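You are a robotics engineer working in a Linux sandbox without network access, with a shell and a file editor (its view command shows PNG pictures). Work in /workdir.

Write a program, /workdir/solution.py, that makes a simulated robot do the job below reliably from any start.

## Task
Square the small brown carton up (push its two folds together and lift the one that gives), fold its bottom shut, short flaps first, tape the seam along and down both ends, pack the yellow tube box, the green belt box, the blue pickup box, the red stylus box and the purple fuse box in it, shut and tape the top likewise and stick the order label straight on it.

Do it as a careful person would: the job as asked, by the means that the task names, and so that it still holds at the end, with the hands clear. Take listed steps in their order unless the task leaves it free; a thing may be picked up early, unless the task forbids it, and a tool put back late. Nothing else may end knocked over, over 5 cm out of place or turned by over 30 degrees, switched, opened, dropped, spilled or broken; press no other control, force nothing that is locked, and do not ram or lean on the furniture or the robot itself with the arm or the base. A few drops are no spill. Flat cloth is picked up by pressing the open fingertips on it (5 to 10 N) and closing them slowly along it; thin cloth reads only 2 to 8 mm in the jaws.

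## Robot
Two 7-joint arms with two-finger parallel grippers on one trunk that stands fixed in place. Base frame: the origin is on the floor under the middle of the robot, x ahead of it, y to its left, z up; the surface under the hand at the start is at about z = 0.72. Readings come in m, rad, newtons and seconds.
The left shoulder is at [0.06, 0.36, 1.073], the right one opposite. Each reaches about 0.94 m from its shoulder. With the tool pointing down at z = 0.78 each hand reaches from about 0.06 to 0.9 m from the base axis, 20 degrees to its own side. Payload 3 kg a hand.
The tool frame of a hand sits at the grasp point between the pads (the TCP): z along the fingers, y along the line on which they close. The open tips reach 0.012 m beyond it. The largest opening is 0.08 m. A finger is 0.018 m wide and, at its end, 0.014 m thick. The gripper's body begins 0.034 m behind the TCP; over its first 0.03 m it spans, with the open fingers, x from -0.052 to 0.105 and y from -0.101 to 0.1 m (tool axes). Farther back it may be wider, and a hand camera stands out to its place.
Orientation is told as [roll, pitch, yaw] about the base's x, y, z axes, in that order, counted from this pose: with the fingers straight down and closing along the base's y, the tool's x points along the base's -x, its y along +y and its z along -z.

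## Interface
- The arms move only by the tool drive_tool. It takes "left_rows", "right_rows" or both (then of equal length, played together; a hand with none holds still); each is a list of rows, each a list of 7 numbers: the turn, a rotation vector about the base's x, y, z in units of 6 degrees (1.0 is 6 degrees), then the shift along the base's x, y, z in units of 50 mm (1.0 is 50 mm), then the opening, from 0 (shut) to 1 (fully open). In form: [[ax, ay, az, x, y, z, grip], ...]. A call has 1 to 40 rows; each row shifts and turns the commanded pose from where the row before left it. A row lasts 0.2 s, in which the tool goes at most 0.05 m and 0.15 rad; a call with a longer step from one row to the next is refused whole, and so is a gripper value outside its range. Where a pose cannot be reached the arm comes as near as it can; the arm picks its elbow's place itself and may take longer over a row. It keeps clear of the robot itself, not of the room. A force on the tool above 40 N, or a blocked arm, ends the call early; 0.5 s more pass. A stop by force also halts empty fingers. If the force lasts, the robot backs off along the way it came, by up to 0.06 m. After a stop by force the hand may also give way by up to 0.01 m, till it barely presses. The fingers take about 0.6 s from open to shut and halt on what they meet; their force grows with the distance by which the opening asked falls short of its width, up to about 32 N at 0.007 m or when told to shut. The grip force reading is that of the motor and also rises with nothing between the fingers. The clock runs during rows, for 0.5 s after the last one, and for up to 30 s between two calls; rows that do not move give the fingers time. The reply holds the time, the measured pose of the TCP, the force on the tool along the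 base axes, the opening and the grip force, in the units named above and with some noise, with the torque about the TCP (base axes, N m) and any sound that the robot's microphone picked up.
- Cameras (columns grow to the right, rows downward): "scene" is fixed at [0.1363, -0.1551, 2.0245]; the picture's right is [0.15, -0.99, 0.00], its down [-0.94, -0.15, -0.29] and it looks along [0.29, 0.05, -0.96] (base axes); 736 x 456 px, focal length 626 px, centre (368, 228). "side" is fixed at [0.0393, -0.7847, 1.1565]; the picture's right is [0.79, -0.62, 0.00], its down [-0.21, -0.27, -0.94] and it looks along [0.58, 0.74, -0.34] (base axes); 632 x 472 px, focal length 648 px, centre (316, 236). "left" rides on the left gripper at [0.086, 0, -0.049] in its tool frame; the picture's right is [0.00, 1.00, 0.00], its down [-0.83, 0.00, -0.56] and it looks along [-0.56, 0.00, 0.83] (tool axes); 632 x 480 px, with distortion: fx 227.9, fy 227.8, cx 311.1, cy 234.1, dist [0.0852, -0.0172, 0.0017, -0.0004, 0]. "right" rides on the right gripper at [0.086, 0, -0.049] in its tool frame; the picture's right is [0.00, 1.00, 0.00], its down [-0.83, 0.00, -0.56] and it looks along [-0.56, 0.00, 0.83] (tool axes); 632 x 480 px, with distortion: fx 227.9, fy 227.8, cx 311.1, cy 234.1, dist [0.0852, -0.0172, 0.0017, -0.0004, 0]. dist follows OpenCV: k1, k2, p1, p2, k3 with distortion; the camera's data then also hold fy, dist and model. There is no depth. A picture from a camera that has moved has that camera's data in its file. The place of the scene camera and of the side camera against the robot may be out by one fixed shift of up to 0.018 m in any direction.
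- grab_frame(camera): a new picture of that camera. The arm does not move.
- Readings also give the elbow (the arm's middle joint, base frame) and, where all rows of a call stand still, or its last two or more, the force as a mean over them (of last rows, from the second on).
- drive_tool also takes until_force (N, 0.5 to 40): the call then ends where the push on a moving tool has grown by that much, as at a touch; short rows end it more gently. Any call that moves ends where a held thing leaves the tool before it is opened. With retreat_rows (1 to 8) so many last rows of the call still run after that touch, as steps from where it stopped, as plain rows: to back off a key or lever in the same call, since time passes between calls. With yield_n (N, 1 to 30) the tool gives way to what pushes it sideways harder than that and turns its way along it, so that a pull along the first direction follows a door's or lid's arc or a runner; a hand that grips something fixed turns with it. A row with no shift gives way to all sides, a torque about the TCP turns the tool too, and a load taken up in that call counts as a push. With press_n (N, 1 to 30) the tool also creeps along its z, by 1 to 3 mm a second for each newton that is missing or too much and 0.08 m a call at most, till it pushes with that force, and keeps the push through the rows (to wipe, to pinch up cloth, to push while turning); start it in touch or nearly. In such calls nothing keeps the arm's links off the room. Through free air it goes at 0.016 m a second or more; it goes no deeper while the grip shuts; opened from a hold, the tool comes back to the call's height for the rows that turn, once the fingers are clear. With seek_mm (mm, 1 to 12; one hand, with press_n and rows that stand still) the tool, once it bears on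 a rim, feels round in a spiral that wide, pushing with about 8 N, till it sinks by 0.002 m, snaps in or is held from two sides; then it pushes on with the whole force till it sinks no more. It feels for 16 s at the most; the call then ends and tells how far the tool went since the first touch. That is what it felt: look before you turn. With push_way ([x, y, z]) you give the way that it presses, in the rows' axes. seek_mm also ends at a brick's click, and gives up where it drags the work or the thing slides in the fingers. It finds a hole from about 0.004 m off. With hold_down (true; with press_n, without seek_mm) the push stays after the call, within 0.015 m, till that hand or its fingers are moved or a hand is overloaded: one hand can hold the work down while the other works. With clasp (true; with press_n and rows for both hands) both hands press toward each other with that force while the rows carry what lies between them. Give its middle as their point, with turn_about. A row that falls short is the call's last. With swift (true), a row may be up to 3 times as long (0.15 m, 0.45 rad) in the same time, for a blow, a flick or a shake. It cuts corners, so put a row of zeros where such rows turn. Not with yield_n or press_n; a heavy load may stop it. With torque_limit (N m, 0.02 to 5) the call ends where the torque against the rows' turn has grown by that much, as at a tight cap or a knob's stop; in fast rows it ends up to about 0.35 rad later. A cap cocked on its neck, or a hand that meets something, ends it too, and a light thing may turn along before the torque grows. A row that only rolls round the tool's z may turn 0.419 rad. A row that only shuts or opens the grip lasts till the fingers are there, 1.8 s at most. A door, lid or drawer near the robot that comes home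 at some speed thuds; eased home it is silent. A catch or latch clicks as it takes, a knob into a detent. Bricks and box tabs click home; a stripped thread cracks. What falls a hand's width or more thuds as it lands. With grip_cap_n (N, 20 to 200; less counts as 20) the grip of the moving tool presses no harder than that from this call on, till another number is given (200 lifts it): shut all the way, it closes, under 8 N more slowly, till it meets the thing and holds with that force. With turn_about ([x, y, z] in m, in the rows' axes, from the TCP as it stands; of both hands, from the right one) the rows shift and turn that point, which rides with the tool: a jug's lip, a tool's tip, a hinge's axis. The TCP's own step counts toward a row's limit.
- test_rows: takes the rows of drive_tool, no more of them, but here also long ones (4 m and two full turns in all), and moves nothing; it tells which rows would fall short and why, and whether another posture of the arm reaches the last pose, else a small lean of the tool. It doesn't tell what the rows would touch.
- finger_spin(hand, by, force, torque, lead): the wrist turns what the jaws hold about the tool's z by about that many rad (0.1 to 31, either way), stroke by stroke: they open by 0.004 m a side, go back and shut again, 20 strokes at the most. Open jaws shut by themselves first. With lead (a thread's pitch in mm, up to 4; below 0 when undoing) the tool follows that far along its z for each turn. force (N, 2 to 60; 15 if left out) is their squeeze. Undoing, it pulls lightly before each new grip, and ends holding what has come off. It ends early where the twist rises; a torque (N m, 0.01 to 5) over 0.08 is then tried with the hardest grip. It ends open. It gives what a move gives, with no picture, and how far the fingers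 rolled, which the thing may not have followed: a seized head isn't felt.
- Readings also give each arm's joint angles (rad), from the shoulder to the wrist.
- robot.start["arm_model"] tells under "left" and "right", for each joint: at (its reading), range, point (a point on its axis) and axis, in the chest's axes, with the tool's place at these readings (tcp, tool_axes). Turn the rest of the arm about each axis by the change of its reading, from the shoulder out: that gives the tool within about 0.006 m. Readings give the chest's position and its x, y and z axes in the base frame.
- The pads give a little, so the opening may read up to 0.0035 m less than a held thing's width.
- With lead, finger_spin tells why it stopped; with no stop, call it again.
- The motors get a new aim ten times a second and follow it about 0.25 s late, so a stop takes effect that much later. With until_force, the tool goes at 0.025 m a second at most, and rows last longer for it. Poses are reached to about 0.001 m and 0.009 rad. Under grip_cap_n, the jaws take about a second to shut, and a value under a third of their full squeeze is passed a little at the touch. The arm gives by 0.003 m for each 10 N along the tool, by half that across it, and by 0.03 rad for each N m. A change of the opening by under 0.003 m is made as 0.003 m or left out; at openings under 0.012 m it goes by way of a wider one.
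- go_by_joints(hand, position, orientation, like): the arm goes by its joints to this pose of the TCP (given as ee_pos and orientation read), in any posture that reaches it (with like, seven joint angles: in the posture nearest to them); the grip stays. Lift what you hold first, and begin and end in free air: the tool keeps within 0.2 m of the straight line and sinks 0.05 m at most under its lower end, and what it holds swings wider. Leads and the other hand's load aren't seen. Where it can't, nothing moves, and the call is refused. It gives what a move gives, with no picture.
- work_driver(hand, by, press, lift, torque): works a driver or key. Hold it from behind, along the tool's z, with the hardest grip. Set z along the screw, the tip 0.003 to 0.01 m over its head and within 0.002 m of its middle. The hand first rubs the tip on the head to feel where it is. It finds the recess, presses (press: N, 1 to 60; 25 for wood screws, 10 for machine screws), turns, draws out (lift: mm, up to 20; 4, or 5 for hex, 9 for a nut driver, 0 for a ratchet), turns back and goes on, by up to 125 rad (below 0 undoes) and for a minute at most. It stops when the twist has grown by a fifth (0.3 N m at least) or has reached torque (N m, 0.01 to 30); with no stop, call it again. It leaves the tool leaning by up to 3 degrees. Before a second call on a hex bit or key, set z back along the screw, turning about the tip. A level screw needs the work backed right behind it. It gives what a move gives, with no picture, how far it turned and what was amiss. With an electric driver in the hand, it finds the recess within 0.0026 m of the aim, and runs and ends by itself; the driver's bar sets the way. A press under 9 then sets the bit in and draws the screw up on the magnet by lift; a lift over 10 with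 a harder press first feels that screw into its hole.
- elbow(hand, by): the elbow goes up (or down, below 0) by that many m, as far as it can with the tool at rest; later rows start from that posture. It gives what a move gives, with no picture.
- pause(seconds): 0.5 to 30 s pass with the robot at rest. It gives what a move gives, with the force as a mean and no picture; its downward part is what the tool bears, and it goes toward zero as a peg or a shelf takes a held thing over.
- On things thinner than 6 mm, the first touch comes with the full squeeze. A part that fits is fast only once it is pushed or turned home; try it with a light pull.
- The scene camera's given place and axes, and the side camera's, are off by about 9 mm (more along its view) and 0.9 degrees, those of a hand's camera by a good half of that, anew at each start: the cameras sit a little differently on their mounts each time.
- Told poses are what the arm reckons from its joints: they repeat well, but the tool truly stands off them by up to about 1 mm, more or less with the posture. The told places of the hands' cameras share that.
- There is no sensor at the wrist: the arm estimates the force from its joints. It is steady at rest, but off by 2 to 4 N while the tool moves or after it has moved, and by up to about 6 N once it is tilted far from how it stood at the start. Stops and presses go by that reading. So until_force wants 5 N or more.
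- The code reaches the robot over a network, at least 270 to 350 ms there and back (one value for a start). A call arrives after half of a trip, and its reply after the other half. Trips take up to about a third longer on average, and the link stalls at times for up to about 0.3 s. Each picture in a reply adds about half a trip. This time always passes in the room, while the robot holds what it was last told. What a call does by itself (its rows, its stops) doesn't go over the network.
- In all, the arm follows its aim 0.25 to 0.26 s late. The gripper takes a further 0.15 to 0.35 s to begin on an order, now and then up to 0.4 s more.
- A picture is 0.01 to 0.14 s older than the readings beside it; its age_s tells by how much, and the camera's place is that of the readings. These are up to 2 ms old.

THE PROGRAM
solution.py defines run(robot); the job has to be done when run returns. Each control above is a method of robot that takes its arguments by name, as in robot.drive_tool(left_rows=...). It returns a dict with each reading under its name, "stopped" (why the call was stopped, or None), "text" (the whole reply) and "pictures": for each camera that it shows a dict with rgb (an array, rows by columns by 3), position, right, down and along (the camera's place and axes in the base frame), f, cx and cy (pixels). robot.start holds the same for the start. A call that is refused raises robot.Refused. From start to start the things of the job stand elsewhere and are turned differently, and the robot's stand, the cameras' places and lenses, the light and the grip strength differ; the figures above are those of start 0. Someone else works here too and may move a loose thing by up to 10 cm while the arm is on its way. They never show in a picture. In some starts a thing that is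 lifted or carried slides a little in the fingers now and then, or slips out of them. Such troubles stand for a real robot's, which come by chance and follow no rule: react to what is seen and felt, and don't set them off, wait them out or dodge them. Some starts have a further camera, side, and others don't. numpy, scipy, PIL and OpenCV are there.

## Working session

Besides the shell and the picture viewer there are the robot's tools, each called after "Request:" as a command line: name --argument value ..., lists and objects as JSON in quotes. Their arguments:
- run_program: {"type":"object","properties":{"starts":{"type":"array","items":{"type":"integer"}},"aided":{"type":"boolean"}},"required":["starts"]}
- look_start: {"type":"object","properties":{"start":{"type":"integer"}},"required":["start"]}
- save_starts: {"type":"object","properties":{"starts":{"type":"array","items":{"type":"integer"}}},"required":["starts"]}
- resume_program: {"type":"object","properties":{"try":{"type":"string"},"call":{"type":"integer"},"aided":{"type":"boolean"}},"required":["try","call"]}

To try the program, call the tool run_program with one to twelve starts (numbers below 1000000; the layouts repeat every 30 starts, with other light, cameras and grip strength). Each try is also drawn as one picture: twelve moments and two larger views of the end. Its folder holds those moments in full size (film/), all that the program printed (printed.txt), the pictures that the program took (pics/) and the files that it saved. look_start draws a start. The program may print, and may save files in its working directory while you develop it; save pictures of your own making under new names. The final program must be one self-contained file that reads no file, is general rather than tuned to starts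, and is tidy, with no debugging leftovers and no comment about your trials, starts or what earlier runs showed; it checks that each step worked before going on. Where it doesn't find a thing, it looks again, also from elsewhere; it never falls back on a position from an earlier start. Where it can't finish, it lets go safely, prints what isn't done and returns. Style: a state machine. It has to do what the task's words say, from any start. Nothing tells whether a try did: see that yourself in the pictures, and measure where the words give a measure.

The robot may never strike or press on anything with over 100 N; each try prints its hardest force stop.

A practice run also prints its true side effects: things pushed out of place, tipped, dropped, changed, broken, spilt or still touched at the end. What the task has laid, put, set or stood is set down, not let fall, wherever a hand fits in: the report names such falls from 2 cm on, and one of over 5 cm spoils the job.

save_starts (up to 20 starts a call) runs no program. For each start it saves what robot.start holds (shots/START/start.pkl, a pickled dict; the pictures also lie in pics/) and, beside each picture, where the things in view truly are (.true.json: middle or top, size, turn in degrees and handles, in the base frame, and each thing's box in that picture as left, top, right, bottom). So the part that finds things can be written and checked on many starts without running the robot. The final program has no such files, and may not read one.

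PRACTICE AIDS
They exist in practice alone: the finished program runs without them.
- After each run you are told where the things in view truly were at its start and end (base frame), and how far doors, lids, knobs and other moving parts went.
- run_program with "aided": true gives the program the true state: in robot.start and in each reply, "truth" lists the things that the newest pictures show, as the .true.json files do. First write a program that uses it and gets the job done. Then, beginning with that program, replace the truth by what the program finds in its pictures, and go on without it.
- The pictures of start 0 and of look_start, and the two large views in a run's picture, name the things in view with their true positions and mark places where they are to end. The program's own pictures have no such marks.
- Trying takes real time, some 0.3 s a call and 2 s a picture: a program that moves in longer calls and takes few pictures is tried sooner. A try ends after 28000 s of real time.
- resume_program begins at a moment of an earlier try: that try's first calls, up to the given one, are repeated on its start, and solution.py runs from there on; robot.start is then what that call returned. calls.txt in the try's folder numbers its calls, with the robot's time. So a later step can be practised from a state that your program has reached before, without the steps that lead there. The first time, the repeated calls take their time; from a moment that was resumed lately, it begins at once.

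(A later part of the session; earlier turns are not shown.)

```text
truly, parts that move: small brown carton back top flap turns from 90 (shut) to 0 (open) degrees: 0 at the start, -101 to 90.4 on the way, 90.3 at the end; small brown carton right top flap turns from 90 (shut) to 0 (open) degrees: -0 at the start, -0 to 90.3 on the way, 90 at the end; small brown carton back wall turns from 90 (shut) to 0 (open) degrees: 178 at the start, 89.1 to 178 on the way, 92.9 at the end; small brown carton right wall turns from 90 (shut) to 0 (open) degrees: 2 at the start, 2 to 90.9 on the way, 87.1 at the end; small brown carton right bottom flap turns from 90 (shut) to 0 (open) degrees: -0 at the start, -0 to 90.5 on the way, 89.7 at the end; small brown carton left bottom flap turns from 90 (shut) to 0 (open) degrees: 0 at the start, 0 to 90.4 on the way, 89.7 at the end; small brown carton left wall turns from 90 (shut) to 0 (open) degrees: 2 at the start, 2 to 90.9 on the way, 87.1 at the end; small brown carton back bottom flap turns from 90 (shut) to 0 (open) degrees: 0 at the start, -1.5 to 90.4 on the way, 90 at the end
In 'tape': stopped in row 20 (right hand): the force on the tool passed its limit at 40 N (the readings are from after the stop); the commanded pose is now the measured one
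The carton is packed, taped and labelled.

start 6015: the program ran to its end; ended at 726 s after 296 calls; force stops 0; side effects: none; picture: runs/119_start6015/film.png
truly, at the start (base frame, m): small brown carton middle [0.532, 0.12, 0.732], turned -90.0 degrees; yellow tube box middle [0.681, 0.308, 0.747], turned -90.0 degrees; small brown carton inside top [0.495, 0.12, 0.801], turned -90.0 degrees; green belt box middle [0.601, 0.308, 0.741], turned -90.0 degrees; blue pickup box middle [0.424, 0.383, 0.747], turned 166.0 degrees; red stylus box middle [0.516, 0.272, 0.743], turned -90.0 degrees; purple fuse box middle [0.437, 0.265, 0.741], turned 22.0 degrees; order label middle [0.621, -0.205, 0.805], turned -90.0 degrees; small brown carton back top flap middle [0.61, -0.015, 0.74], turned to 0.0 degrees (shut 90.0, open 0.0); small brown carton right top flap middle [0.606, -0.047, 0.734], turned to -0.0 degrees (shut 90.0, open 0.0); carton leaflet middle [0.833, 0.0, 0.853], turned -90.0 degrees; small brown carton back wall middle [0.533, -0.015, 0.74], turned to 178.0 degrees (shut 90.0, open 0.0); packing job board middle [0.557, 0.002, 0.725], turned -90.0 degrees; small brown carton right wall middle [0.533, -0.048, 0.734], turned to 2.0 degrees (shut 90.0, open 0.0); label feeder middle [0.659, -0.205, 0.767], turned -90.0 degrees; small brown carton front top flap middle [0.609, 0.12, 0.732], turned to 0.0 degrees (shut 90.0, open 0.0)
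truly, at the end (base frame, m): small brown carton middle [0.527, -0.043, 0.775], turned -159.0 degrees; yellow tube box middle [0.542, 0.045, 0.754], turned 21.0 degrees; small brown carton inside top [0.502, 0.022, 0.738], turned -159.0 degrees; green belt box middle [0.542, 0.045, 0.782], turned 20.0 degrees; blue pickup box middle [0.446, 0.004, 0.754], turned 21.0 degrees; red stylus box middle [0.492, 0.003, 0.746], turned 111.0 degrees; purple fuse box middle [0.444, 0.003, 0.782], turned 21.0 degrees; order label middle [0.487, 0.056, 0.82], turned -69.0 degrees; small brown carton front top flap middle [0.514, -0.01, 0.818], turned to 90.3 degrees (shut 90.0, open 0.0); small brown carton back top flap middle [0.483, 0.052, 0.818], turned to 90.3 degrees (shut 90.0, open 0.0); small brown carton back wall middle [0.471, 0.084, 0.775], turned to 92.8 degrees (shut 90.0, open 0.0); small brown carton left top flap middle [0.562, 0.044, 0.814], turned to 90.0 degrees (shut 90.0, open 0.0); small brown carton right top flap middle [0.435, -0.002, 0.814], turned to 90.0 degrees (shut 90.0, open 0.0); label feeder middle [0.659, -0.205, 0.767], turned -90.0 degrees; small brown carton left wall middle [0.594, 0.057, 0.775], turned to 87.2 degrees (shut 90.0, open 0.0); small brown carton right wall middle [0.404, -0.015, 0.775], turned to 87.2 degrees (shut 90.0, open 0.0)
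truly, parts that move: small brown carton back top flap turns from 90 (shut) to 0 (open) degrees: 0 at the start, -100.1 to 90.3 on the way, 90.3 at the end; small brown carton right top flap turns from 90 (shut) to 0 (open) degrees: -0 at the start, -0 to 90.5 on the way, 90 at the end; small brown carton back wall turns from 90 (shut) to 0 (open) degrees: 178 at the start, 90 to 178 on the way, 92.8 at the end; small brown carton right wall turns from 90 (shut) to 0 (open) degrees: 2 at the start, 2 to 90 on the way, 87.2 at the end; small brown carton front top flap turns from 90 (shut) to 0 (open) degrees: 0 at the start, -99.9 to 90.4 on the way, 90.3 at the end; small brown carton left bottom flap turns from 90 (shut) to 0 (open) degrees: 0 at the start, 0 to 90.8 on the way, 89.7 at the end; small brown carton front bottom flap turns from 90 (shut) to 0 (open) degrees: 0 at the start, 0 to 90.4 on the way, 90 at the end; small brown carton left wall turns from 90 (shut) to 0 (open) degrees: 2 at the start, 2 to 90 on the way, 87.2 at the end
In 'pack': the fingers met something at the green belt box
The carton is packed, taped and labelled.

start 6016: the program ran to its end; ended at 671 s after 278 calls; force stops 0; side effects: none; picture: runs/119_start6016/film.png
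truly, at the start (base frame, m): small brown carton middle [0.585, 0.118, 0.732], turned -90.0 degrees; yellow tube box middle [0.735, 0.305, 0.747], turned -90.0 degrees; small brown carton inside top [0.548, 0.117, 0.801], turned -90.0 degrees; green belt box middle [0.813, 0.267, 0.736], turned -33.0 degrees; blue pickup box middle [0.455, 0.404, 0.743], turned 2.0 degrees; red stylus box middle [0.57, 0.27, 0.743], turned -90.0 degrees; purple fuse box middle [0.518, 0.29, 0.741], turned 93.0 degrees; order label middle [0.673, -0.208, 0.805], turned -90.0 degrees; label feeder middle [0.711, -0.208, 0.767], turned -90.0 degrees; small brown carton back wall middle [0.585, -0.017, 0.74], turned to 178.0 degrees (shut 90.0, open 0.0); small brown carton back top flap middle [0.663, -0.017, 0.74], turned to 0.0 degrees (shut 90.0, open 0.0); small brown carton right bottom flap middle [0.511, -0.05, 0.734], turned to -0.0 degrees (shut 90.0, open 0.0); small brown carton back bottom flap middle [0.507, -0.017, 0.74], turned to 0.0 degrees (shut 90.0, open 0.0); packing job board middle [0.61, 0.0, 0.725], turned -90.0 degrees; small brown carton left bottom flap middle [0.511, 0.15, 0.738], turned to 0.0 degrees (shut 90.0, open 0.0); red tape gun middle [0.611, -0.335, 0.759], turned 180.0 degrees
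truly, at the end (base frame, m): small brown carton middle [0.567, -0.041, 0.775], turned -169.0 degrees; yellow tube box middle [0.597, 0.042, 0.754], turned 10.0 degrees; small brown carton inside top [0.554, 0.027, 0.738], turned -169.0 degrees; green belt box middle [0.597, 0.043, 0.782], turned 10.0 degrees; blue pickup box middle [0.492, 0.022, 0.754], turned -80.0 degrees; red stylus box middle [0.54, 0.011, 0.746], turned 101.0 degrees; purple fuse box middle [0.493, 0.022, 0.782], turned 10.0 degrees; order label middle [0.543, 0.061, 0.82], turned -79.0 degrees; small brown carton front top flap middle [0.561, -0.007, 0.818], turned to 90.3 degrees (shut 90.0, open 0.0); small brown carton back top flap middle [0.541, 0.06, 0.818], turned to 90.3 degrees (shut 90.0, open 0.0); small brown carton back wall middle [0.535, 0.094, 0.775], turned to 92.8 degrees (shut 90.0, open 0.0); small brown carton left top flap middle [0.617, 0.037, 0.814], turned to 90.0 degrees (shut 90.0, open 0.0); small brown carton right top flap middle [0.484, 0.015, 0.814], turned to 90.0 degrees (shut 90.0, open 0.0); label feeder middle [0.711, -0.208, 0.767], turned -90.0 degrees; small brown carton left wall middle [0.651, 0.045, 0.775], turned to 87.2 degrees (shut 90.0, open 0.0); small brown carton right wall middle [0.451, 0.007, 0.775], turned to 87.2 degrees (shut 90.0, open 0.0)
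truly, parts that move: small brown carton back wall turns from 90 (shut) to 0 (open) degrees: 178 at the start, 89.7 to 178 on the way, 92.8 at the end; small brown carton back top flap turns from 90 (shut) to 0 (open) degrees: 0 at the start, -100.9 to 90.3 on the way, 90.3 at the end; small brown carton right bottom flap turns from 90 (shut) to 0 (open) degrees: -0 at the start, -0 to 90.4 on the way, 89.7 at the end; small brown carton back bottom flap turns from 90 (shut) to 0 (open) degrees: 0 at the start, -1.5 to 90.3 on the way, 90 at the end; small brown carton left bottom flap turns from 90 (shut) to 0 (open) degrees: 0 at the start, 0 to 90.6 on the way, 89.7 at the end; small brown carton front bottom flap turns from 90 (shut) to 0 (open) degrees: 0 at the start, 0 to 90.4 on the way, 90 at the end; small brown carton left wall turns from 90 (shut) to 0 (open) degrees: 2 at the start, 2 to 90.3 on the way, 87.2 at the end; small brown carton left top flap turns from 90 (shut) to 0 (open) degrees: 0 at the start, 0 to 90 on the way, 90 at the end
The carton is packed, taped and labelled.

start 6017: the program ran to its end; ended at 665 s after 257 calls; force stops 0; side effects: none; picture: runs/119_start6017/film.png
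truly, at the start (base frame, m): small brown carton middle [0.533, 0.059, 0.732], turned -90.0 degrees; yellow tube box middle [0.764, 0.254, 0.737], turned 95.0 degrees; small brown carton inside top [0.496, 0.059, 0.801], turned -90.0 degrees; green belt box middle [0.602, 0.246, 0.741], turned -90.0 degrees; blue pickup box middle [0.517, 0.291, 0.747], turned -90.0 degrees; red stylus box middle [0.518, 0.211, 0.743], turned -90.0 degrees; purple fuse box middle [0.449, 0.233, 0.741], turned -73.0 degrees; order label middle [0.621, -0.267, 0.805], turned -90.0 degrees; small brown carton back top flap middle [0.611, -0.076, 0.74], turned to 0.0 degrees (shut 90.0, open 0.0); small brown carton back wall middle [0.533, -0.076, 0.74], turned to 178.0 degrees (shut 90.0, open 0.0); label feeder middle [0.659, -0.266, 0.767], turned -90.0 degrees; packing job board middle [0.558, -0.059, 0.725], turned -90.0 degrees; small brown carton right bottom flap middle [0.459, -0.109, 0.734], turned to -0.0 degrees (shut 90.0, open 0.0); small brown carton back bottom flap middle [0.456, -0.076, 0.74], turned to 0.0 degrees (shut 90.0, open 0.0); carton leaflet middle [0.833, -0.05, 0.853], turned -90.0 degrees; small brown carton front top flap middle [0.61, 0.059, 0.732], turned to 0.0 degrees (shut 90.0, open 0.0)
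truly, at the end (base frame, m): small brown carton middle [0.532, -0.057, 0.775], turned -160.0 degrees; yellow tube box middle [0.548, 0.029, 0.754], turned -160.0 degrees; small brown carton inside top [0.508, 0.008, 0.738], turned -160.0 degrees; green belt box middle [0.548, 0.03, 0.782], turned 20.0 degrees; blue pickup box middle [0.449, -0.009, 0.754], turned -161.0 degrees; red stylus box middle [0.497, -0.011, 0.746], turned 110.0 degrees; purple fuse box middle [0.447, -0.01, 0.782], turned -160.0 degrees; order label middle [0.491, 0.041, 0.82], turned -70.0 degrees; small brown carton back top flap middle [0.49, 0.039, 0.818], turned to 90.3 degrees (shut 90.0, open 0.0); small brown carton front top flap middle [0.52, -0.024, 0.818], turned to 90.3 degrees (shut 90.0, open 0.0); small brown carton back wall middle [0.478, 0.071, 0.775], turned to 92.9 degrees (shut 90.0, open 0.0); small brown carton right top flap middle [0.441, -0.015, 0.814], turned to 90.0 degrees (shut 90.0, open 0.0); small brown carton left top flap middle [0.569, 0.029, 0.814], turned to 89.9 degrees (shut 90.0, open 0.0); small brown carton left wall middle [0.6, 0.043, 0.775], turned to 87.1 degrees (shut 90.0, open 0.0); label feeder middle [0.66, -0.267, 0.767], turned -90.0 degrees; packing job board middle [0.558, -0.059, 0.725], turned -90.0 degrees
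truly, parts that move: small brown carton back top flap turns from 90 (shut) to 0 (open) degrees: 0 at the start, -100.3 to 90.3 on the way, 90.3 at the end; small brown carton back wall turns from 90 (shut) to 0 (open) degrees: 178 at the start, 89.3 to 178 on the way, 92.9 at the end; small brown carton right bottom flap turns from 90 (shut) to 0 (open) degrees: -0 at the start, -0 to 90 on the way, 89.7 at the end; small brown carton back bottom flap turns from 90 (shut) to 0 (open) degrees: 0 at the start, -1.5 to 90.3 on the way, 90 at the end; small brown carton front top flap turns from 90 (shut) to 0 (open) degrees: 0 at the start, -101 to 90.4 on the way, 90.3 at the end; small brown carton left bottom flap turns from 90 (shut) to 0 (open) degrees: 0 at the start, 0 to 90 on the way, 89.7 at the end; small brown carton front bottom flap turns from 90 (shut) to 0 (open) degrees: 0 at the start, 0 to 90.4 on the way, 90.1 at the end; small brown carton left wall turns from 90 (shut) to 0 (open) degrees: 2 at the start, 2 to 90.7 on the way, 87.1 at the end
The carton is packed, taped and labelled.

start 6018: the program ran to its end; ended at 669 s after 263 calls; force stops 0; side effects: none; picture: runs/119_start6018/film.png
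truly, at the start (base frame, m): small brown carton middle [0.485, -0.082, 0.732], turned -90.0 degrees; yellow tube box middle [0.635, 0.105, 0.747], turned -90.0 degrees; small brown carton inside top [0.448, -0.083, 0.801], turned -90.0 degrees; green belt box middle [0.555, 0.105, 0.741], turned -90.0 degrees; blue pickup box middle [0.4, 0.169, 0.747], turned -16.0 degrees; red stylus box middle [0.719, 0.081, 0.733], turned -126.0 degrees; purple fuse box middle [0.384, 0.066, 0.741], turned -66.0 degrees; order label middle [0.573, -0.408, 0.805], turned -90.0 degrees; small brown carton back top flap middle [0.563, -0.217, 0.74], turned to 0.0 degrees (shut 90.0, open 0.0); small brown carton right top flap middle [0.559, -0.25, 0.734], turned to -0.0 degrees (shut 90.0, open 0.0); label feeder middle [0.611, -0.408, 0.767], turned -90.0 degrees; small brown carton back wall middle [0.485, -0.217, 0.74], turned to 178.0 degrees (shut 90.0, open 0.0); small brown carton right wall middle [0.485, -0.25, 0.734], turned to 2.0 degrees (shut 90.0, open 0.0); packing job board middle [0.51, -0.2, 0.725], turned -90.0 degrees; carton leaflet middle [0.783, -0.2, 0.853], turned -90.0 degrees; small brown carton back bottom flap middle [0.407, -0.217, 0.74], turned to 0.0 degrees (shut 90.0, open 0.0)
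truly, at the end (base frame, m): small brown carton middle [0.487, -0.182, 0.775], turned -151.0 degrees; yellow tube box middle [0.49, -0.095, 0.754], turned 29.0 degrees; small brown carton inside top [0.453, -0.122, 0.738], turned -151.0 degrees; green belt box middle [0.49, -0.095, 0.782], turned 29.0 degrees; blue pickup box middle [0.399, -0.148, 0.754], turned -62.0 degrees; red stylus box middle [0.445, -0.142, 0.746], turned 119.0 degrees; purple fuse box middle [0.4, -0.148, 0.782], turned -152.0 degrees; order label middle [0.432, -0.093, 0.82], turned -61.0 degrees; small brown carton back top flap middle [0.431, -0.094, 0.818], turned to 90.3 degrees (shut 90.0, open 0.0); small brown carton front top flap middle [0.47, -0.152, 0.818], turned to 90.3 degrees (shut 90.0, open 0.0); small brown carton back wall middle [0.414, -0.064, 0.775], turned to 92.8 degrees (shut 90.0, open 0.0); small brown carton right top flap middle [0.391, -0.155, 0.814], turned to 90.0 degrees (shut 90.0, open 0.0); small brown carton left top flap middle [0.51, -0.091, 0.814], turned to 90.0 degrees (shut 90.0, open 0.0); packing job board middle [0.51, -0.2, 0.725], turned -90.0 degrees; small brown carton left wall middle [0.539, -0.073, 0.775], turned to 87.2 degrees (shut 90.0, open 0.0); small brown carton right wall middle [0.362, -0.173, 0.775], turned to 87.2 degrees (shut 90.0, open 0.0)
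truly, parts that move: small brown carton back top flap turns from 90 (shut) to 0 (open) degrees: 0 at the start, -100.7 to 90.3 on the way, 90.3 at the end; small brown carton right top flap turns from 90 (shut) to 0 (open) degrees: -0 at the start, -0 to 90.1 on the way, 90 at the end; small brown carton back wall turns from 90 (shut) to 0 (open) degrees: 178 at the start, 89.3 to 178 on the way, 92.8 at the end; small brown carton right wall turns from 90 (shut) to 0 (open) degrees: 2 at the start, 2 to 90.7 on the way, 87.2 at the end; small brown carton back bottom flap turns from 90 (shut) to 0 (open) degrees: 0 at the start, -1.5 to 90.3 on the way, 90 at the end; small brown carton right bottom flap turns from 90 (shut) to 0 (open) degrees: -0 at the start, -0 to 90.7 on the way, 89.7 at the end; small brown carton left wall turns from 90 (shut) to 0 (open) degrees: 2 at the start, 2 to 90.7 on the way, 87.2 at the end; small brown carton left top flap turns from 90 (shut) to 0 (open) degrees: 0 at the start, 0 to 90.4 on the way, 90 at the end
The carton is packed, taped and labelled.

start 6019: the program ran to its end; ended at 678 s after 267 calls; force stops 1, the hardest at 40 N; side effects: none; picture: runs/119_start6019/film.png
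truly, at the start (base frame, m): small brown carton middle [0.485, 0.068, 0.732], turned -90.0 degrees; yellow tube box middle [0.635, 0.255, 0.747], turned -90.0 degrees; small brown carton inside top [0.448, 0.067, 0.801], turned -90.0 degrees; green belt box middle [0.716, 0.251, 0.731], turned 174.0 degrees; blue pickup box middle [0.39, 0.348, 0.745], turned 95.0 degrees; red stylus box middle [0.64, -0.009, 0.743], turned 28.0 degrees; purple fuse box middle [0.383, 0.217, 0.741], turned 101.0 degrees; order label middle [0.573, -0.258, 0.805], turned -90.0 degrees; carton leaflet middle [0.783, -0.05, 0.853], turned -90.0 degrees; label feeder middle [0.611, -0.258, 0.767], turned -90.0 degrees; small brown carton back top flap middle [0.563, -0.067, 0.74], turned to 0.0 degrees (shut 90.0, open 0.0); small brown carton back wall middle [0.485, -0.067, 0.74], turned to 178.0 degrees (shut 90.0, open 0.0); packing job board middle [0.51, -0.05, 0.725], turned -90.0 degrees; small brown carton front top flap middle [0.563, 0.068, 0.732], turned to 0.0 degrees (shut 90.0, open 0.0); small brown carton left top flap middle [0.559, 0.1, 0.738], turned to 0.0 degrees (shut 90.0, open 0.0); small brown carton right bottom flap middle [0.411, -0.1, 0.734], turned to -0.0 degrees (shut 90.0, open 0.0)
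truly, at the end (base frame, m): small brown carton middle [0.495, -0.03, 0.775], turned -151.0 degrees; yellow tube box middle [0.498, 0.057, 0.754], turned 29.0 degrees; small brown carton inside top [0.461, 0.031, 0.738], turned -151.0 degrees; green belt box middle [0.496, 0.058, 0.782], turned -151.0 degrees; blue pickup box middle [0.41, 0.007, 0.754], turned 29.0 degrees; red stylus box middle [0.457, 0.012, 0.746], turned 118.0 degrees; purple fuse box middle [0.408, 0.005, 0.782], turned 27.0 degrees; order label middle [0.441, 0.06, 0.82], turned -61.0 degrees; small brown carton back top flap middle [0.439, 0.058, 0.818], turned to 90.3 degrees (shut 90.0, open 0.0); small brown carton front top flap middle [0.478, 0.0, 0.818], turned to 90.3 degrees (shut 90.0, open 0.0); small brown carton back wall middle [0.422, 0.088, 0.775], turned to 92.9 degrees (shut 90.0, open 0.0); small brown carton right top flap middle [0.399, -0.002, 0.814], turned to 90.0 degrees (shut 90.0, open 0.0); small brown carton left top flap middle [0.518, 0.06, 0.814], turned to 90.0 degrees (shut 90.0, open 0.0); packing job board middle [0.51, -0.05, 0.725], turned -90.0 degrees; small brown carton left wall middle [0.547, 0.079, 0.775], turned to 87.1 degrees (shut 90.0, open 0.0); small brown carton right wall middle [0.369, -0.02, 0.775], turned to 87.1 degrees (shut 90.0, open 0.0)
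truly, parts that move: small brown carton back top flap turns from 90 (shut) to 0 (open) degrees: 0 at the start, -100.5 to 90.3 on the way, 90.3 at the end; small brown carton back wall turns from 90 (shut) to 0 (open) degrees: 178 at the start, 89.6 to 178 on the way, 92.9 at the end; small brown carton front top flap turns from 90 (shut) to 0 (open) degrees: 0 at the start, -99.8 to 90.4 on the way, 90.3 at the end; small brown carton left top flap turns from 90 (shut) to 0 (open) degrees: 0 at the start, 0 to 90.4 on the way, 90 at the end; small brown carton right bottom flap turns from 90 (shut) to 0 (open) degrees: -0 at the start, -0 to 91 on the way, 89.7 at the end; small brown carton left bottom flap turns from 90 (shut) to 0 (open) degrees: 0 at the start, 0 to 90.7 on the way, 89.7 at the end; small brown carton left wall turns from 90 (shut) to 0 (open) degrees: 2 at the start, 2 to 90.4 on the way, 87.1 at the end; small brown carton front bottom flap turns from 90 (shut) to 0 (open) degrees: 0 at the start, 0 to 90.4 on the way, 90.1 at the end
The carton is packed, taped and labelled.

start 6020: the program ran to its end; ended at 921 s after 355 calls; force stops 1, the hardest at 40 N; side effects: none; picture: runs/119_start6020/film.png
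truly, at the start (base frame, m): small brown carton middle [0.485, 0.118, 0.732], turned -90.0 degrees; yellow tube box middle [0.635, 0.305, 0.747], turned -90.0 degrees; small brown carton inside top [0.448, 0.117, 0.801], turned -90.0 degrees; green belt box middle [0.555, 0.305, 0.741], turned -90.0 degrees; blue pickup box middle [0.47, 0.35, 0.747], turned -90.0 degrees; red stylus box middle [0.47, 0.27, 0.743], turned -90.0 degrees; purple fuse box middle [0.39, 0.305, 0.741], turned -90.0 degrees; order label middle [0.573, -0.208, 0.805], turned -90.0 degrees; small brown carton back top flap middle [0.563, -0.017, 0.74], turned to 0.0 degrees (shut 90.0, open 0.0); small brown carton back wall middle [0.485, -0.017, 0.74], turned to 178.0 degrees (shut 90.0, open 0.0); packing job board middle [0.51, 0.0, 0.725], turned -90.0 degrees; carton leaflet middle [0.783, 0.0, 0.853], turned -90.0 degrees; small brown carton left wall middle [0.485, 0.15, 0.738], turned to 2.0 degrees (shut 90.0, open 0.0); small brown carton left bottom flap middle [0.411, 0.15, 0.738], turned to 0.0 degrees (shut 90.0, open 0.0); small brown carton back bottom flap middle [0.407, -0.017, 0.74], turned to 0.0 degrees (shut 90.0, open 0.0); small brown carton right bottom flap middle [0.411, -0.05, 0.734], turned to -0.0 degrees (shut 90.0, open 0.0)
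truly, at the end (base frame, m): small brown carton middle [0.497, -0.028, 0.775], turned -149.0 degrees; yellow tube box middle [0.497, 0.06, 0.754], turned 31.0 degrees; small brown carton inside top [0.462, 0.031, 0.738], turned -149.0 degrees; green belt box middle [0.497, 0.059, 0.782], turned 31.0 degrees; blue pickup box middle [0.403, 0.0, 0.754], turned -151.0 degrees; red stylus box middle [0.453, 0.009, 0.746], turned 120.0 degrees; purple fuse box middle [0.403, 0.003, 0.782], turned -150.0 degrees; order label middle [0.438, 0.064, 0.82], turned -59.0 degrees; small brown carton front top flap middle [0.479, 0.001, 0.818], turned to 90.3 degrees (shut 90.0, open 0.0); small brown carton back top flap middle [0.438, 0.058, 0.818], turned to 90.3 degrees (shut 90.0, open 0.0); small brown carton back wall middle [0.421, 0.088, 0.775], turned to 92.9 degrees (shut 90.0, open 0.0); small brown carton left top flap middle [0.518, 0.063, 0.814], turned to 90.0 degrees (shut 90.0, open 0.0); small brown carton right top flap middle [0.4, -0.003, 0.814], turned to 90.0 degrees (shut 90.0, open 0.0); label feeder middle [0.611, -0.208, 0.767], turned -90.0 degrees; small brown carton right wall middle [0.371, -0.022, 0.775], turned to 87.1 degrees (shut 90.0, open 0.0); small brown carton left wall middle [0.546, 0.082, 0.775], turned to 87.1 degrees (shut 90.0, open 0.0)
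truly, parts that move: small brown carton back top flap turns from 90 (shut) to 0 (open) degrees: 0 at the start, -100.4 to 90.3 on the way, 90.3 at the end; small brown carton back wall turns from 90 (shut) to 0 (open) degrees: 178 at the start, 88.6 to 178 on the way, 92.9 at the end; small brown carton left wall turns from 90 (shut) to 0 (open) degrees: 2 at the start, 2 to 91.4 on the way, 87.1 at the end; small brown carton left bottom flap turns from 90 (shut) to 0 (open) degrees: 0 at the start, 0 to 90 on the way, 89.7 at the end; small brown carton back bottom flap turns from 90 (shut) to 0 (open) degrees: 0 at the start, -1.5 to 90.4 on the way, 90 at the end; small brown carton right bottom flap turns from 90 (shut) to 0 (open) degrees: -0 at the start, -0 to 90 on the way, 89.7 at the end; small brown carton front bottom flap turns from 90 (shut) to 0 (open) degrees: 0 at the start, 0 to 90.4 on the way, 90 at the end; small brown carton left top flap turns from 90 (shut) to 0 (open) degrees: 0 at the start, 0 to 90 on the way, 90 at the end
In 'pack': the purple fuse box is not between the fingers
In 'pack': stopped in row 11 (left hand): the force on the tool passed its limit at 40 N (the readings are from after the stop); the commanded pose is now the measured one
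The carton is packed, taped and labelled.

start 6021: the program ran to its end; ended at 739 s after 306 calls; force stops 1, the hardest at 40 N; side effects: none; picture: runs/119_start6021/film.png
truly, at the start (base frame, m): small brown carton middle [0.577, 0.06, 0.732], turned -91.0 degrees; yellow tube box middle [0.731, 0.245, 0.747], turned -91.0 degrees; small brown carton inside top [0.54, 0.061, 0.801], turned -91.0 degrees; green belt box middle [0.726, 0.069, 0.741], turned 80.0 degrees; blue pickup box middle [0.501, 0.32, 0.747], turned 0.0 degrees; red stylus box middle [0.565, 0.213, 0.743], turned -91.0 degrees; purple fuse box middle [0.5, 0.229, 0.741], turned 56.0 degrees; order label middle [0.659, -0.267, 0.805], turned -91.0 degrees; small brown carton back top flap middle [0.652, -0.076, 0.74], turned to 0.0 degrees (shut 90.0, open 0.0); small brown carton right top flap middle [0.647, -0.109, 0.734], turned to -0.0 degrees (shut 90.0, open 0.0); small brown carton back wall middle [0.574, -0.075, 0.74], turned to 178.0 degrees (shut 90.0, open 0.0); label feeder middle [0.697, -0.268, 0.767], turned -91.0 degrees; small brown carton right wall middle [0.574, -0.108, 0.734], turned to 2.0 degrees (shut 90.0, open 0.0); packing job board middle [0.6, -0.058, 0.725], turned -91.0 degrees; small brown carton back bottom flap middle [0.497, -0.073, 0.74], turned to 0.0 degrees (shut 90.0, open 0.0); small brown carton right bottom flap middle [0.5, -0.106, 0.734], turned to -0.0 degrees (shut 90.0, open 0.0)
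truly, at the end (base frame, m): small brown carton middle [0.559, -0.078, 0.775], turned -167.0 degrees; yellow tube box middle [0.586, 0.007, 0.754], turned 13.0 degrees; small brown carton inside top [0.543, -0.01, 0.738], turned -167.0 degrees; green belt box middle [0.585, 0.007, 0.782], turned -167.0 degrees; blue pickup box middle [0.481, -0.021, 0.754], turned -78.0 degrees; red stylus box middle [0.529, -0.027, 0.746], turned 102.0 degrees; purple fuse box middle [0.482, -0.02, 0.782], turned 13.0 degrees; order label middle [0.532, 0.025, 0.82], turned -77.0 degrees; small brown carton back top flap middle [0.529, 0.022, 0.818], turned to 90.3 degrees (shut 90.0, open 0.0); small brown carton front top flap middle [0.551, -0.044, 0.818], turned to 90.3 degrees (shut 90.0, open 0.0); small brown carton back wall middle [0.521, 0.056, 0.775], turned to 92.9 degrees (shut 90.0, open 0.0); small brown carton left top flap middle [0.606, 0.003, 0.814], turned to 89.9 degrees (shut 90.0, open 0.0); small brown carton right top flap middle [0.474, -0.025, 0.814], turned to 89.9 degrees (shut 90.0, open 0.0); label feeder middle [0.697, -0.268, 0.767], turned -91.0 degrees; small brown carton left wall middle [0.639, 0.012, 0.775], turned to 87.1 degrees (shut 90.0, open 0.0); small brown carton right wall middle [0.441, -0.034, 0.775], turned to 87.1 degrees (shut 90.0, open 0.0)
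truly, parts that move: small brown carton back top flap turns from 90 (shut) to 0 (open) degrees: 0 at the start, -100.2 to 90.3 on the way, 90.3 at the end; small brown carton right top flap turns from 90 (shut) to 0 (open) degrees: -0 at the start, -0 to 90.3 on the way, 89.9 at the end; small brown carton back wall turns from 90 (shut) to 0 (open) degrees: 178 at the start, 91.6 to 178 on the way, 92.9 at the end; small brown carton right wall turns from 90 (shut) to 0 (open) degrees: 2 at the start, 2 to 88.4 on the way, 87.1 at the end; small brown carton back bottom flap turns from 90 (shut) to 0 (open) degrees: 0 at the start, -1.5 to 90.3 on the way, 90 at the end; small brown carton right bottom flap turns from 90 (shut) to 0 (open) degrees: -0 at the start, -0 to 90.3 on the way, 89.7 at the end; small brown carton left bottom flap turns from 90 (shut) to 0 (open) degrees: 0 at the start, 0 to 90.1 on the way, 89.7 at the end; small brown carton front bottom flap turns from 90 (shut) to 0 (open) degrees: 0 at the start, 0 to 90.4 on the way, 90 at the end
In 'pack': stopped in row 5 (left hand): the force on the tool passed its limit at 40 N (the readings are from after the stop); the commanded pose is now the measured one
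The carton is packed, taped and labelled.

start 6022: the program ran to its end; ended at 698 s after 268 calls; force stops 0; side effects: none; picture: runs/119_start6022/film.png
truly, at the start (base frame, m): small brown carton middle [0.535, 0.068, 0.732], turned -90.0 degrees; yellow tube box middle [0.685, 0.255, 0.747], turned -90.0 degrees; small brown carton inside top [0.498, 0.067, 0.801], turned -90.0 degrees; green belt box middle [0.605, 0.255, 0.741], turned -90.0 degrees; blue pickup box middle [0.466, 0.323, 0.747], turned -180.0 degrees; red stylus box middle [0.687, 0.085, 0.743], turned -159.0 degrees; purple fuse box middle [0.44, 0.255, 0.741], turned -90.0 degrees; order label middle [0.623, -0.258, 0.805], turned -90.0 degrees; label feeder middle [0.661, -0.258, 0.767], turned -90.0 degrees; small brown carton right top flap middle [0.609, -0.1, 0.734], turned to -0.0 degrees (shut 90.0, open 0.0); small brown carton back top flap middle [0.613, -0.067, 0.74], turned to 0.0 degrees (shut 90.0, open 0.0); carton leaflet middle [0.833, -0.05, 0.853], turned -90.0 degrees; small brown carton right wall middle [0.535, -0.1, 0.734], turned to 2.0 degrees (shut 90.0, open 0.0); small brown carton back wall middle [0.535, -0.067, 0.74], turned to 178.0 degrees (shut 90.0, open 0.0); packing job board middle [0.56, -0.05, 0.725], turned -90.0 degrees; small brown carton right bottom flap middle [0.461, -0.1, 0.734], turned to -0.0 degrees (shut 90.0, open 0.0)
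truly, at the end (base frame, m): small brown carton middle [0.535, -0.057, 0.775], turned -161.0 degrees; yellow tube box middle [0.552, 0.029, 0.754], turned 19.0 degrees; small brown carton inside top [0.512, 0.008, 0.738], turned -161.0 degrees; green belt box middle [0.551, 0.029, 0.782], turned 19.0 degrees; blue pickup box middle [0.45, -0.009, 0.754], turned 109.0 degrees; red stylus box middle [0.499, -0.011, 0.746], turned -71.0 degrees; purple fuse box middle [0.45, -0.009, 0.782], turned -162.0 degrees; order label middle [0.495, 0.041, 0.82], turned -70.0 degrees; small brown carton front top flap middle [0.523, -0.025, 0.818], turned to 90.3 degrees (shut 90.0, open 0.0); small brown carton back top flap middle [0.494, 0.039, 0.818], turned to 90.3 degrees (shut 90.0, open 0.0); small brown carton back wall middle [0.482, 0.071, 0.775], turned to 92.9 degrees (shut 90.0, open 0.0); small brown carton left top flap middle [0.573, 0.028, 0.814], turned to 90.0 degrees (shut 90.0, open 0.0); small brown carton right top flap middle [0.444, -0.014, 0.814], turned to 90.0 degrees (shut 90.0, open 0.0); label feeder middle [0.661, -0.258, 0.767], turned -90.0 degrees; small brown carton right wall middle [0.413, -0.027, 0.775], turned to 87.1 degrees (shut 90.0, open 0.0); small brown carton left wall middle [0.605, 0.041, 0.775], turned to 87.1 degrees (shut 90.0, open 0.0)
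truly, parts that move: small brown carton right top flap turns from 90 (shut) to 0 (open) degrees: -0 at the start, -0 to 90.6 on the way, 90 at the end; small brown carton back top flap turns from 90 (shut) to 0 (open) degrees: 0 at the start, -99.6 to 90.3 on the way, 90.3 at the end; small brown carton right wall turns from 90 (shut) to 0 (open) degrees: 2 at the start, 2 to 90.3 on the way, 87.1 at the end; small brown carton back wall turns from 90 (shut) to 0 (open) degrees: 178 at the start, 89.7 to 178 on the way, 92.9 at the end; small brown carton right bottom flap turns from 90 (shut) to 0 (open) degrees: -0 at the start, -0 to 90.2 on the way, 89.7 at the end; small brown carton left bottom flap turns from 90 (shut) to 0 (open) degrees: 0 at the start, 0 to 90.1 on the way, 89.7 at the end; small brown carton front bottom flap turns from 90 (shut) to 0 (open) degrees: 0 at the start, 0 to 90.4 on the way, 90 at the end; small brown carton left wall turns from 90 (shut) to 0 (open) degrees: 2 at the start, 2 to 90.3 on the way, 87.1 at the end
The carton is packed, taped and labelled.

start 6023: the program ran to its end; ended at 782 s after 294 calls; force stops 1, the hardest at 40 N; side effects: none; picture: runs/119_start6023/film.png
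truly, at the start (base frame, m): small brown carton middle [0.435, 0.018, 0.732], turned -90.0 degrees; yellow tube box middle [0.585, 0.205, 0.747], turned -90.0 degrees; small brown carton inside top [0.398, 0.017, 0.801], turned -90.0 degrees; green belt box middle [0.505, 0.205, 0.741], turned -90.0 degrees; blue pickup box middle [0.325, 0.288, 0.747], turned 151.0 degrees; red stylus box middle [0.42, 0.17, 0.743], turned -90.0 degrees; purple fuse box middle [0.34, 0.205, 0.741], turned -90.0 degrees; order label middle [0.523, -0.308, 0.805], turned -90.0 degrees; carton leaflet middle [0.733, -0.1, 0.853], turned -90.0 degrees; small brown carton back top flap middle [0.513, -0.117, 0.74], turned to 0.0 degrees (shut 90.0, open 0.0); label feeder middle [0.561, -0.308, 0.767], turned -90.0 degrees; small brown carton left top flap middle [0.509, 0.05, 0.738], turned to 0.0 degrees (shut 90.0, open 0.0); small brown carton back wall middle [0.435, -0.117, 0.74], turned to 178.0 degrees (shut 90.0, open 0.0); packing job board middle [0.46, -0.1, 0.725], turned -90.0 degrees; small brown carton left wall middle [0.435, 0.05, 0.738], turned to 2.0 degrees (shut 90.0, open 0.0); small brown carton front top flap middle [0.513, 0.018, 0.732], turned to 0.0 degrees (shut 90.0, open 0.0)
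truly, at the end (base frame, m): small brown carton middle [0.441, -0.074, 0.775], turned -145.0 degrees; yellow tube box middle [0.432, 0.016, 0.754], turned 36.0 degrees; small brown carton inside top [0.401, -0.017, 0.738], turned -145.0 degrees; green belt box middle [0.433, 0.018, 0.782], turned 35.0 degrees; blue pickup box middle [0.347, -0.051, 0.754], turned 35.0 degrees; red stylus box middle [0.393, -0.037, 0.746], turned 125.0 degrees; purple fuse box middle [0.347, -0.049, 0.782], turned -145.0 degrees; order label middle [0.378, 0.013, 0.82], turned -54.0 degrees; small brown carton front top flap middle [0.421, -0.045, 0.818], turned to 90.3 degrees (shut 90.0, open 0.0); small brown carton back top flap middle [0.375, 0.007, 0.818], turned to 90.3 degrees (shut 90.0, open 0.0); small brown carton back wall middle [0.355, 0.036, 0.775], turned to 92.9 degrees (shut 90.0, open 0.0); small brown carton left top flap middle [0.454, 0.019, 0.814], turned to 90.0 degrees (shut 90.0, open 0.0); small brown carton right top flap middle [0.342, -0.057, 0.814], turned to 90.0 degrees (shut 90.0, open 0.0); packing job board middle [0.46, -0.1, 0.725], turned -90.0 degrees; small brown carton left wall middle [0.481, 0.04, 0.775], turned to 87.1 degrees (shut 90.0, open 0.0); small brown carton right wall middle [0.315, -0.078, 0.775], turned to 87.1 degrees (shut 90.0, open 0.0)
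truly, parts that move: small brown carton back top flap turns from 90 (shut) to 0 (open) degrees: 0 at the start, -100.1 to 90.3 on the way, 90.3 at the end; small brown carton left top flap turns from 90 (shut) to 0 (open) degrees: 0 at the start, 0 to 91.1 on the way, 90 at the end; small brown carton back wall turns from 90 (shut) to 0 (open) degrees: 178 at the start, 89.9 to 178 on the way, 92.9 at the end; small brown carton left wall turns from 90 (shut) to 0 (open) degrees: 2 at the start, 2 to 90.1 on the way, 87.1 at the end; small brown carton front top flap turns from 90 (shut) to 0 (open) degrees: 0 at the start, -100.7 to 90.4 on the way, 90.3 at the end; small brown carton left bottom flap turns from 90 (shut) to 0 (open) degrees: 0 at the start, 0 to 90.9 on the way, 89.7 at the end; small brown carton front bottom flap turns from 90 (shut) to 0 (open) degrees: 0 at the start, 0 to 90.4 on the way, 90 at the end; small brown carton right bottom flap turns from 90 (shut) to 0 (open) degrees: -0 at the start, -0 to 90.8 on the way, 89.7 at the end
In 'pack': a pose was out of reach
The carton is packed, taped and labelled.
```

```bash
cd /workdir; python3 tools/tape_plain.py 119 0 4 v/t1.png; python3 tools/tape_plain.py 119 4 8 v/t2.png; python3 tools/tape_plain.py 119 8 12 v/t3.png; python3 - <<'EOF'
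import cv2,numpy as np
a=[cv2.imread(f'/workdir/v/t{i}.png') for i in (1,2,3)]
o=np.vstack(a); cv2.imwrite('/workdir/v/t1.png',cv2.resize(o[:1500],None,fx=0.8,fy=0.8,interpolation=cv2.INTER_AREA)); cv2.imwrite('/workdir/v/t2.png',cv2.resize(o[1500:],None,fx=0.8,fy=0.8,interpolation=cv2.INTER_AREA))
EOF
```

```text
(no output)
```

View /workdir/v/t1.png

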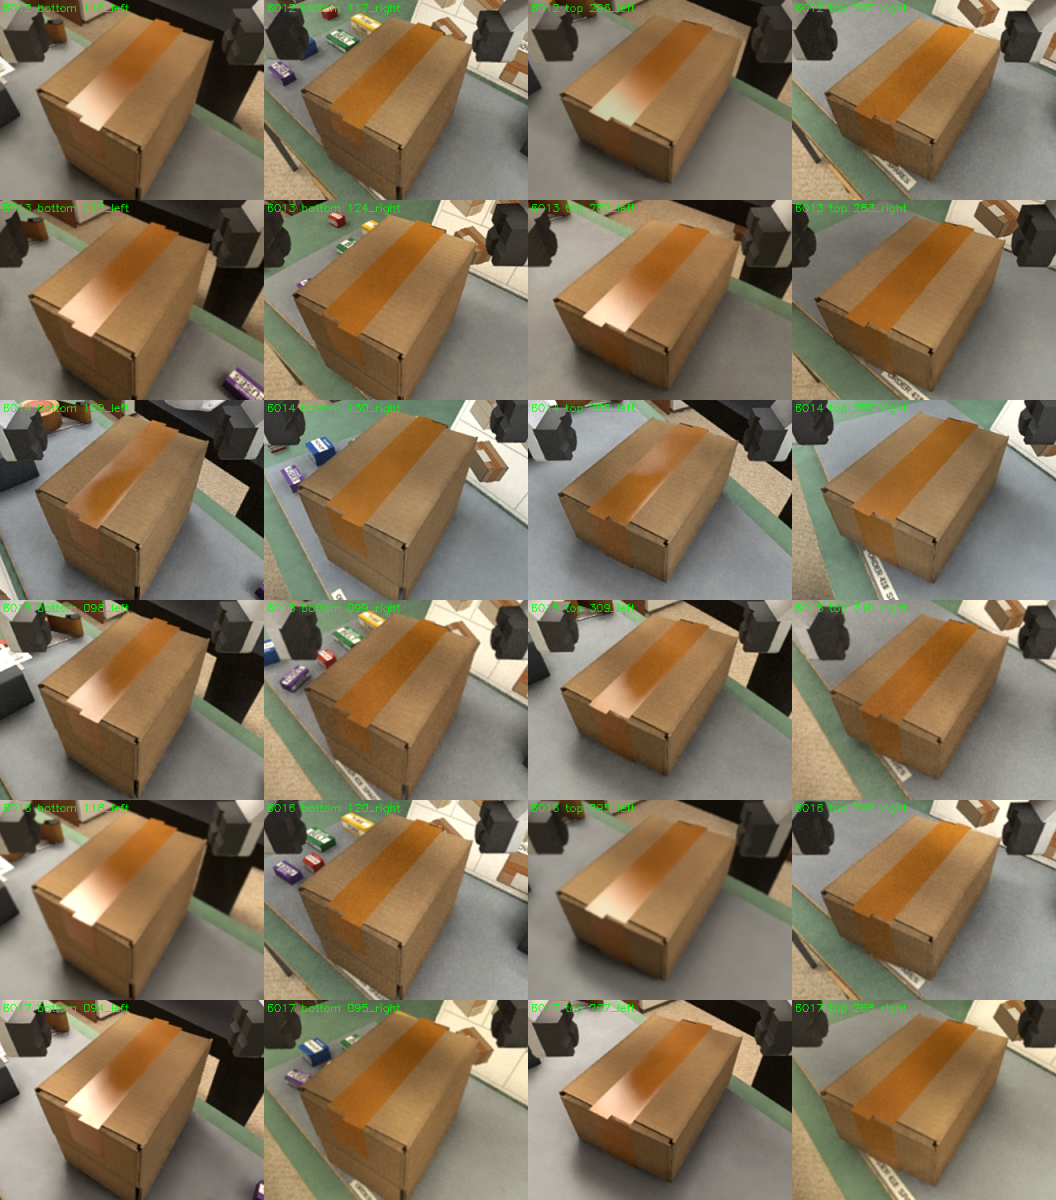

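View /workdir/v/t2.png

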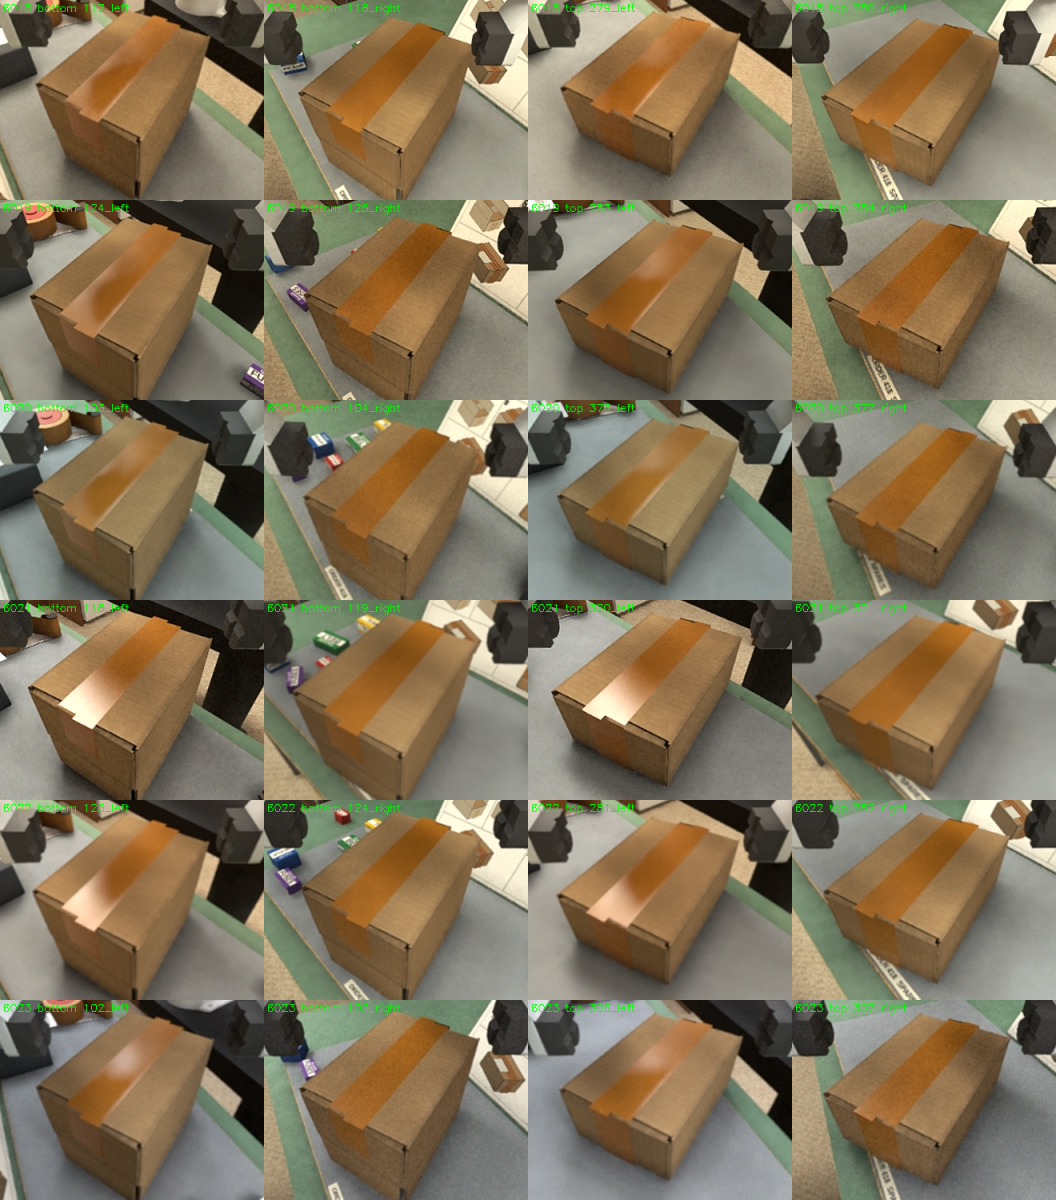

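```bash
cd /workdir; c(){ sed -n $2,$3p runs/119_start$1/calls.txt | awk '{printf "%s:%.1f:%s ", $1,$2-p,substr($4,1,2); p=$2} END{print ""}'; }; echo 6014; c 6014 78 112; c 6014 200 245; echo 6021; c 6021 112 250; ls runs/119_start6014/film
```

```text
6014
78:210.1:dr 79:6.2:dr 80:1.9:dr 81:5.1:dr 82:4.1:dr 83:2.4:dr 84:2.8:dr 85:4.0:dr 86:6.1:go 87:4.0:dr 88:0.4:te 89:4.9:dr 90:2.6:dr 91:0.3:te 92:7.4:dr 93:1.6:dr 94:2.1:go 95:1.2:dr 96:1.6:dr 97:4.4:dr 98:0.4:gr 99:0.5:gr 100:3.9:dr 101:0.4:gr 102:0.5:gr 103:4.0:dr 104:3.7:dr 105:0.3:gr 106:8.8:dr 107:1.7:dr 108:2.0:dr 109:2.7:dr 110:3.4:dr 111:7.4:dr 112:4.9:dr 
200:496.9:dr 201:2.2:dr 202:0.3:gr 203:0.5:gr 204:7.8:dr 205:2.2:dr 206:5.9:dr 207:4.0:dr 208:4.4:dr 209:2.8:dr 210:1.9:dr 211:0.4:gr 212:1.6:dr 213:0.3:gr 214:4.7:dr 215:0.4:gr 216:2.0:dr 217:4.0:dr 218:2.8:dr 219:6.9:dr 220:2.0:el 221:3.0:dr 222:0.3:gr 223:2.0:dr 224:4.3:dr 225:2.6:dr 226:1.4:dr 227:1.6:dr 228:1.8:dr 229:8.6:dr 230:1.8:dr 231:5.0:dr 232:4.2:dr 233:2.6:dr 234:3.4:dr 235:1.8:dr 236:6.6:go 237:4.1:dr 238:0.4:te 239:7.1:dr 240:1.5:dr 241:1.6:go 242:3.2:dr 243:0.4:gr 244:0.5:gr 245:3.2:dr 
6021
112:316.1:gr 113:2.4:dr 114:0.4:te 115:2.5:dr 116:0.3:gr 117:1.6:dr 118:2.4:dr 119:2.4:dr 120:1.8:dr 121:3.5:dr 122:0.4:gr 123:0.4:gr 124:2.3:dr 125:1.8:dr 126:2.6:dr 127:0.3:gr 128:0.6:te 129:4.1:dr 130:0.3:gr 131:1.6:dr 132:2.4:dr 133:2.4:dr 134:2.1:dr 135:3.0:dr 136:0.3:gr 137:0.5:gr 138:2.1:dr 139:1.8:dr 140:2.5:dr 141:0.3:gr 142:0.5:te 143:4.0:dr 144:0.3:gr 145:1.9:dr 146:2.4:dr 147:2.4:dr 148:1.8:dr 149:3.1:dr 150:0.3:gr 151:0.5:gr 152:2.3:dr 153:1.8:dr 154:2.6:dr 155:0.4:gr 156:1.2:te 157:3.4:dr 158:0.3:gr 159:1.1:te 160:1.3:dr 161:2.4:dr 162:2.4:dr 163:2.0:dr 164:1.3:dr 165:2.1:dr 166:2.0:dr 167:2.0:dr 168:2.0:dr 169:1.9:dr 170:2.7:dr 171:2.4:dr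 172:1.2:dr 173:1.4:dr 174:1.7:go 175:0.3:gr 176:0.5:gr 177:2.4:dr 178:3.3:dr 179:1.4:go 180:0.4:gr 181:3.2:dr 182:0.3:gr 183:3.0:dr 184:0.3:gr 185:2.1:dr 186:0.3:gr 187:3.4:te 188:4.6:dr 189:0.3:gr 190:1.1:te 191:1.7:dr 192:2.4:dr 193:2.6:dr 194:2.8:dr 195:1.2:dr 196:2.8:dr 197:1.8:dr 198:3.5:dr 199:0.4:te 200:3.7:dr 201:0.4:gr 202:2.3:dr 203:2.4:dr 204:2.6:dr 205:1.8:dr 206:5.0:dr 207:0.3:gr 208:0.5:gr 209:2.2:dr 210:1.8:dr 211:2.6:dr 212:0.3:gr 213:0.5:te 214:2.6:dr 215:0.4:gr 216:1.8:dr 217:2.4:dr 218:2.4:dr 219:2.0:dr 220:2.0:dr 221:0.3:gr 222:0.5:gr 223:2.2:dr 224:1.8:dr 225:2.6:dr 226:0.3:gr 227:3.4:dr 228:0.3:gr 229:0.5:gr 230:2.5:dr 231:8.0:dr 232:8.1:dr 233:1.6:dr 234:0.3:gr 235:0.5:gr 236:7.2:dr 237:2.2:dr 238:5.6:dr 239:3.0:dr 240:4.4:dr 241:2.7:dr 242:2.7:dr 243:0.3:gr 244:1.6:dr 245:0.3:gr 246:4.2:dr 247:0.3:gr 248:2.0:dr 249:3.8:dr 250:2.8:dr 
00_0s.png
01_32s.png
02_57s.png
03_98s.png
04_130s.png
05_174s.png
06_223s.png
07_283s.png
08_358s.png
09_471s.png
10_581s.png
11_694s.png
```

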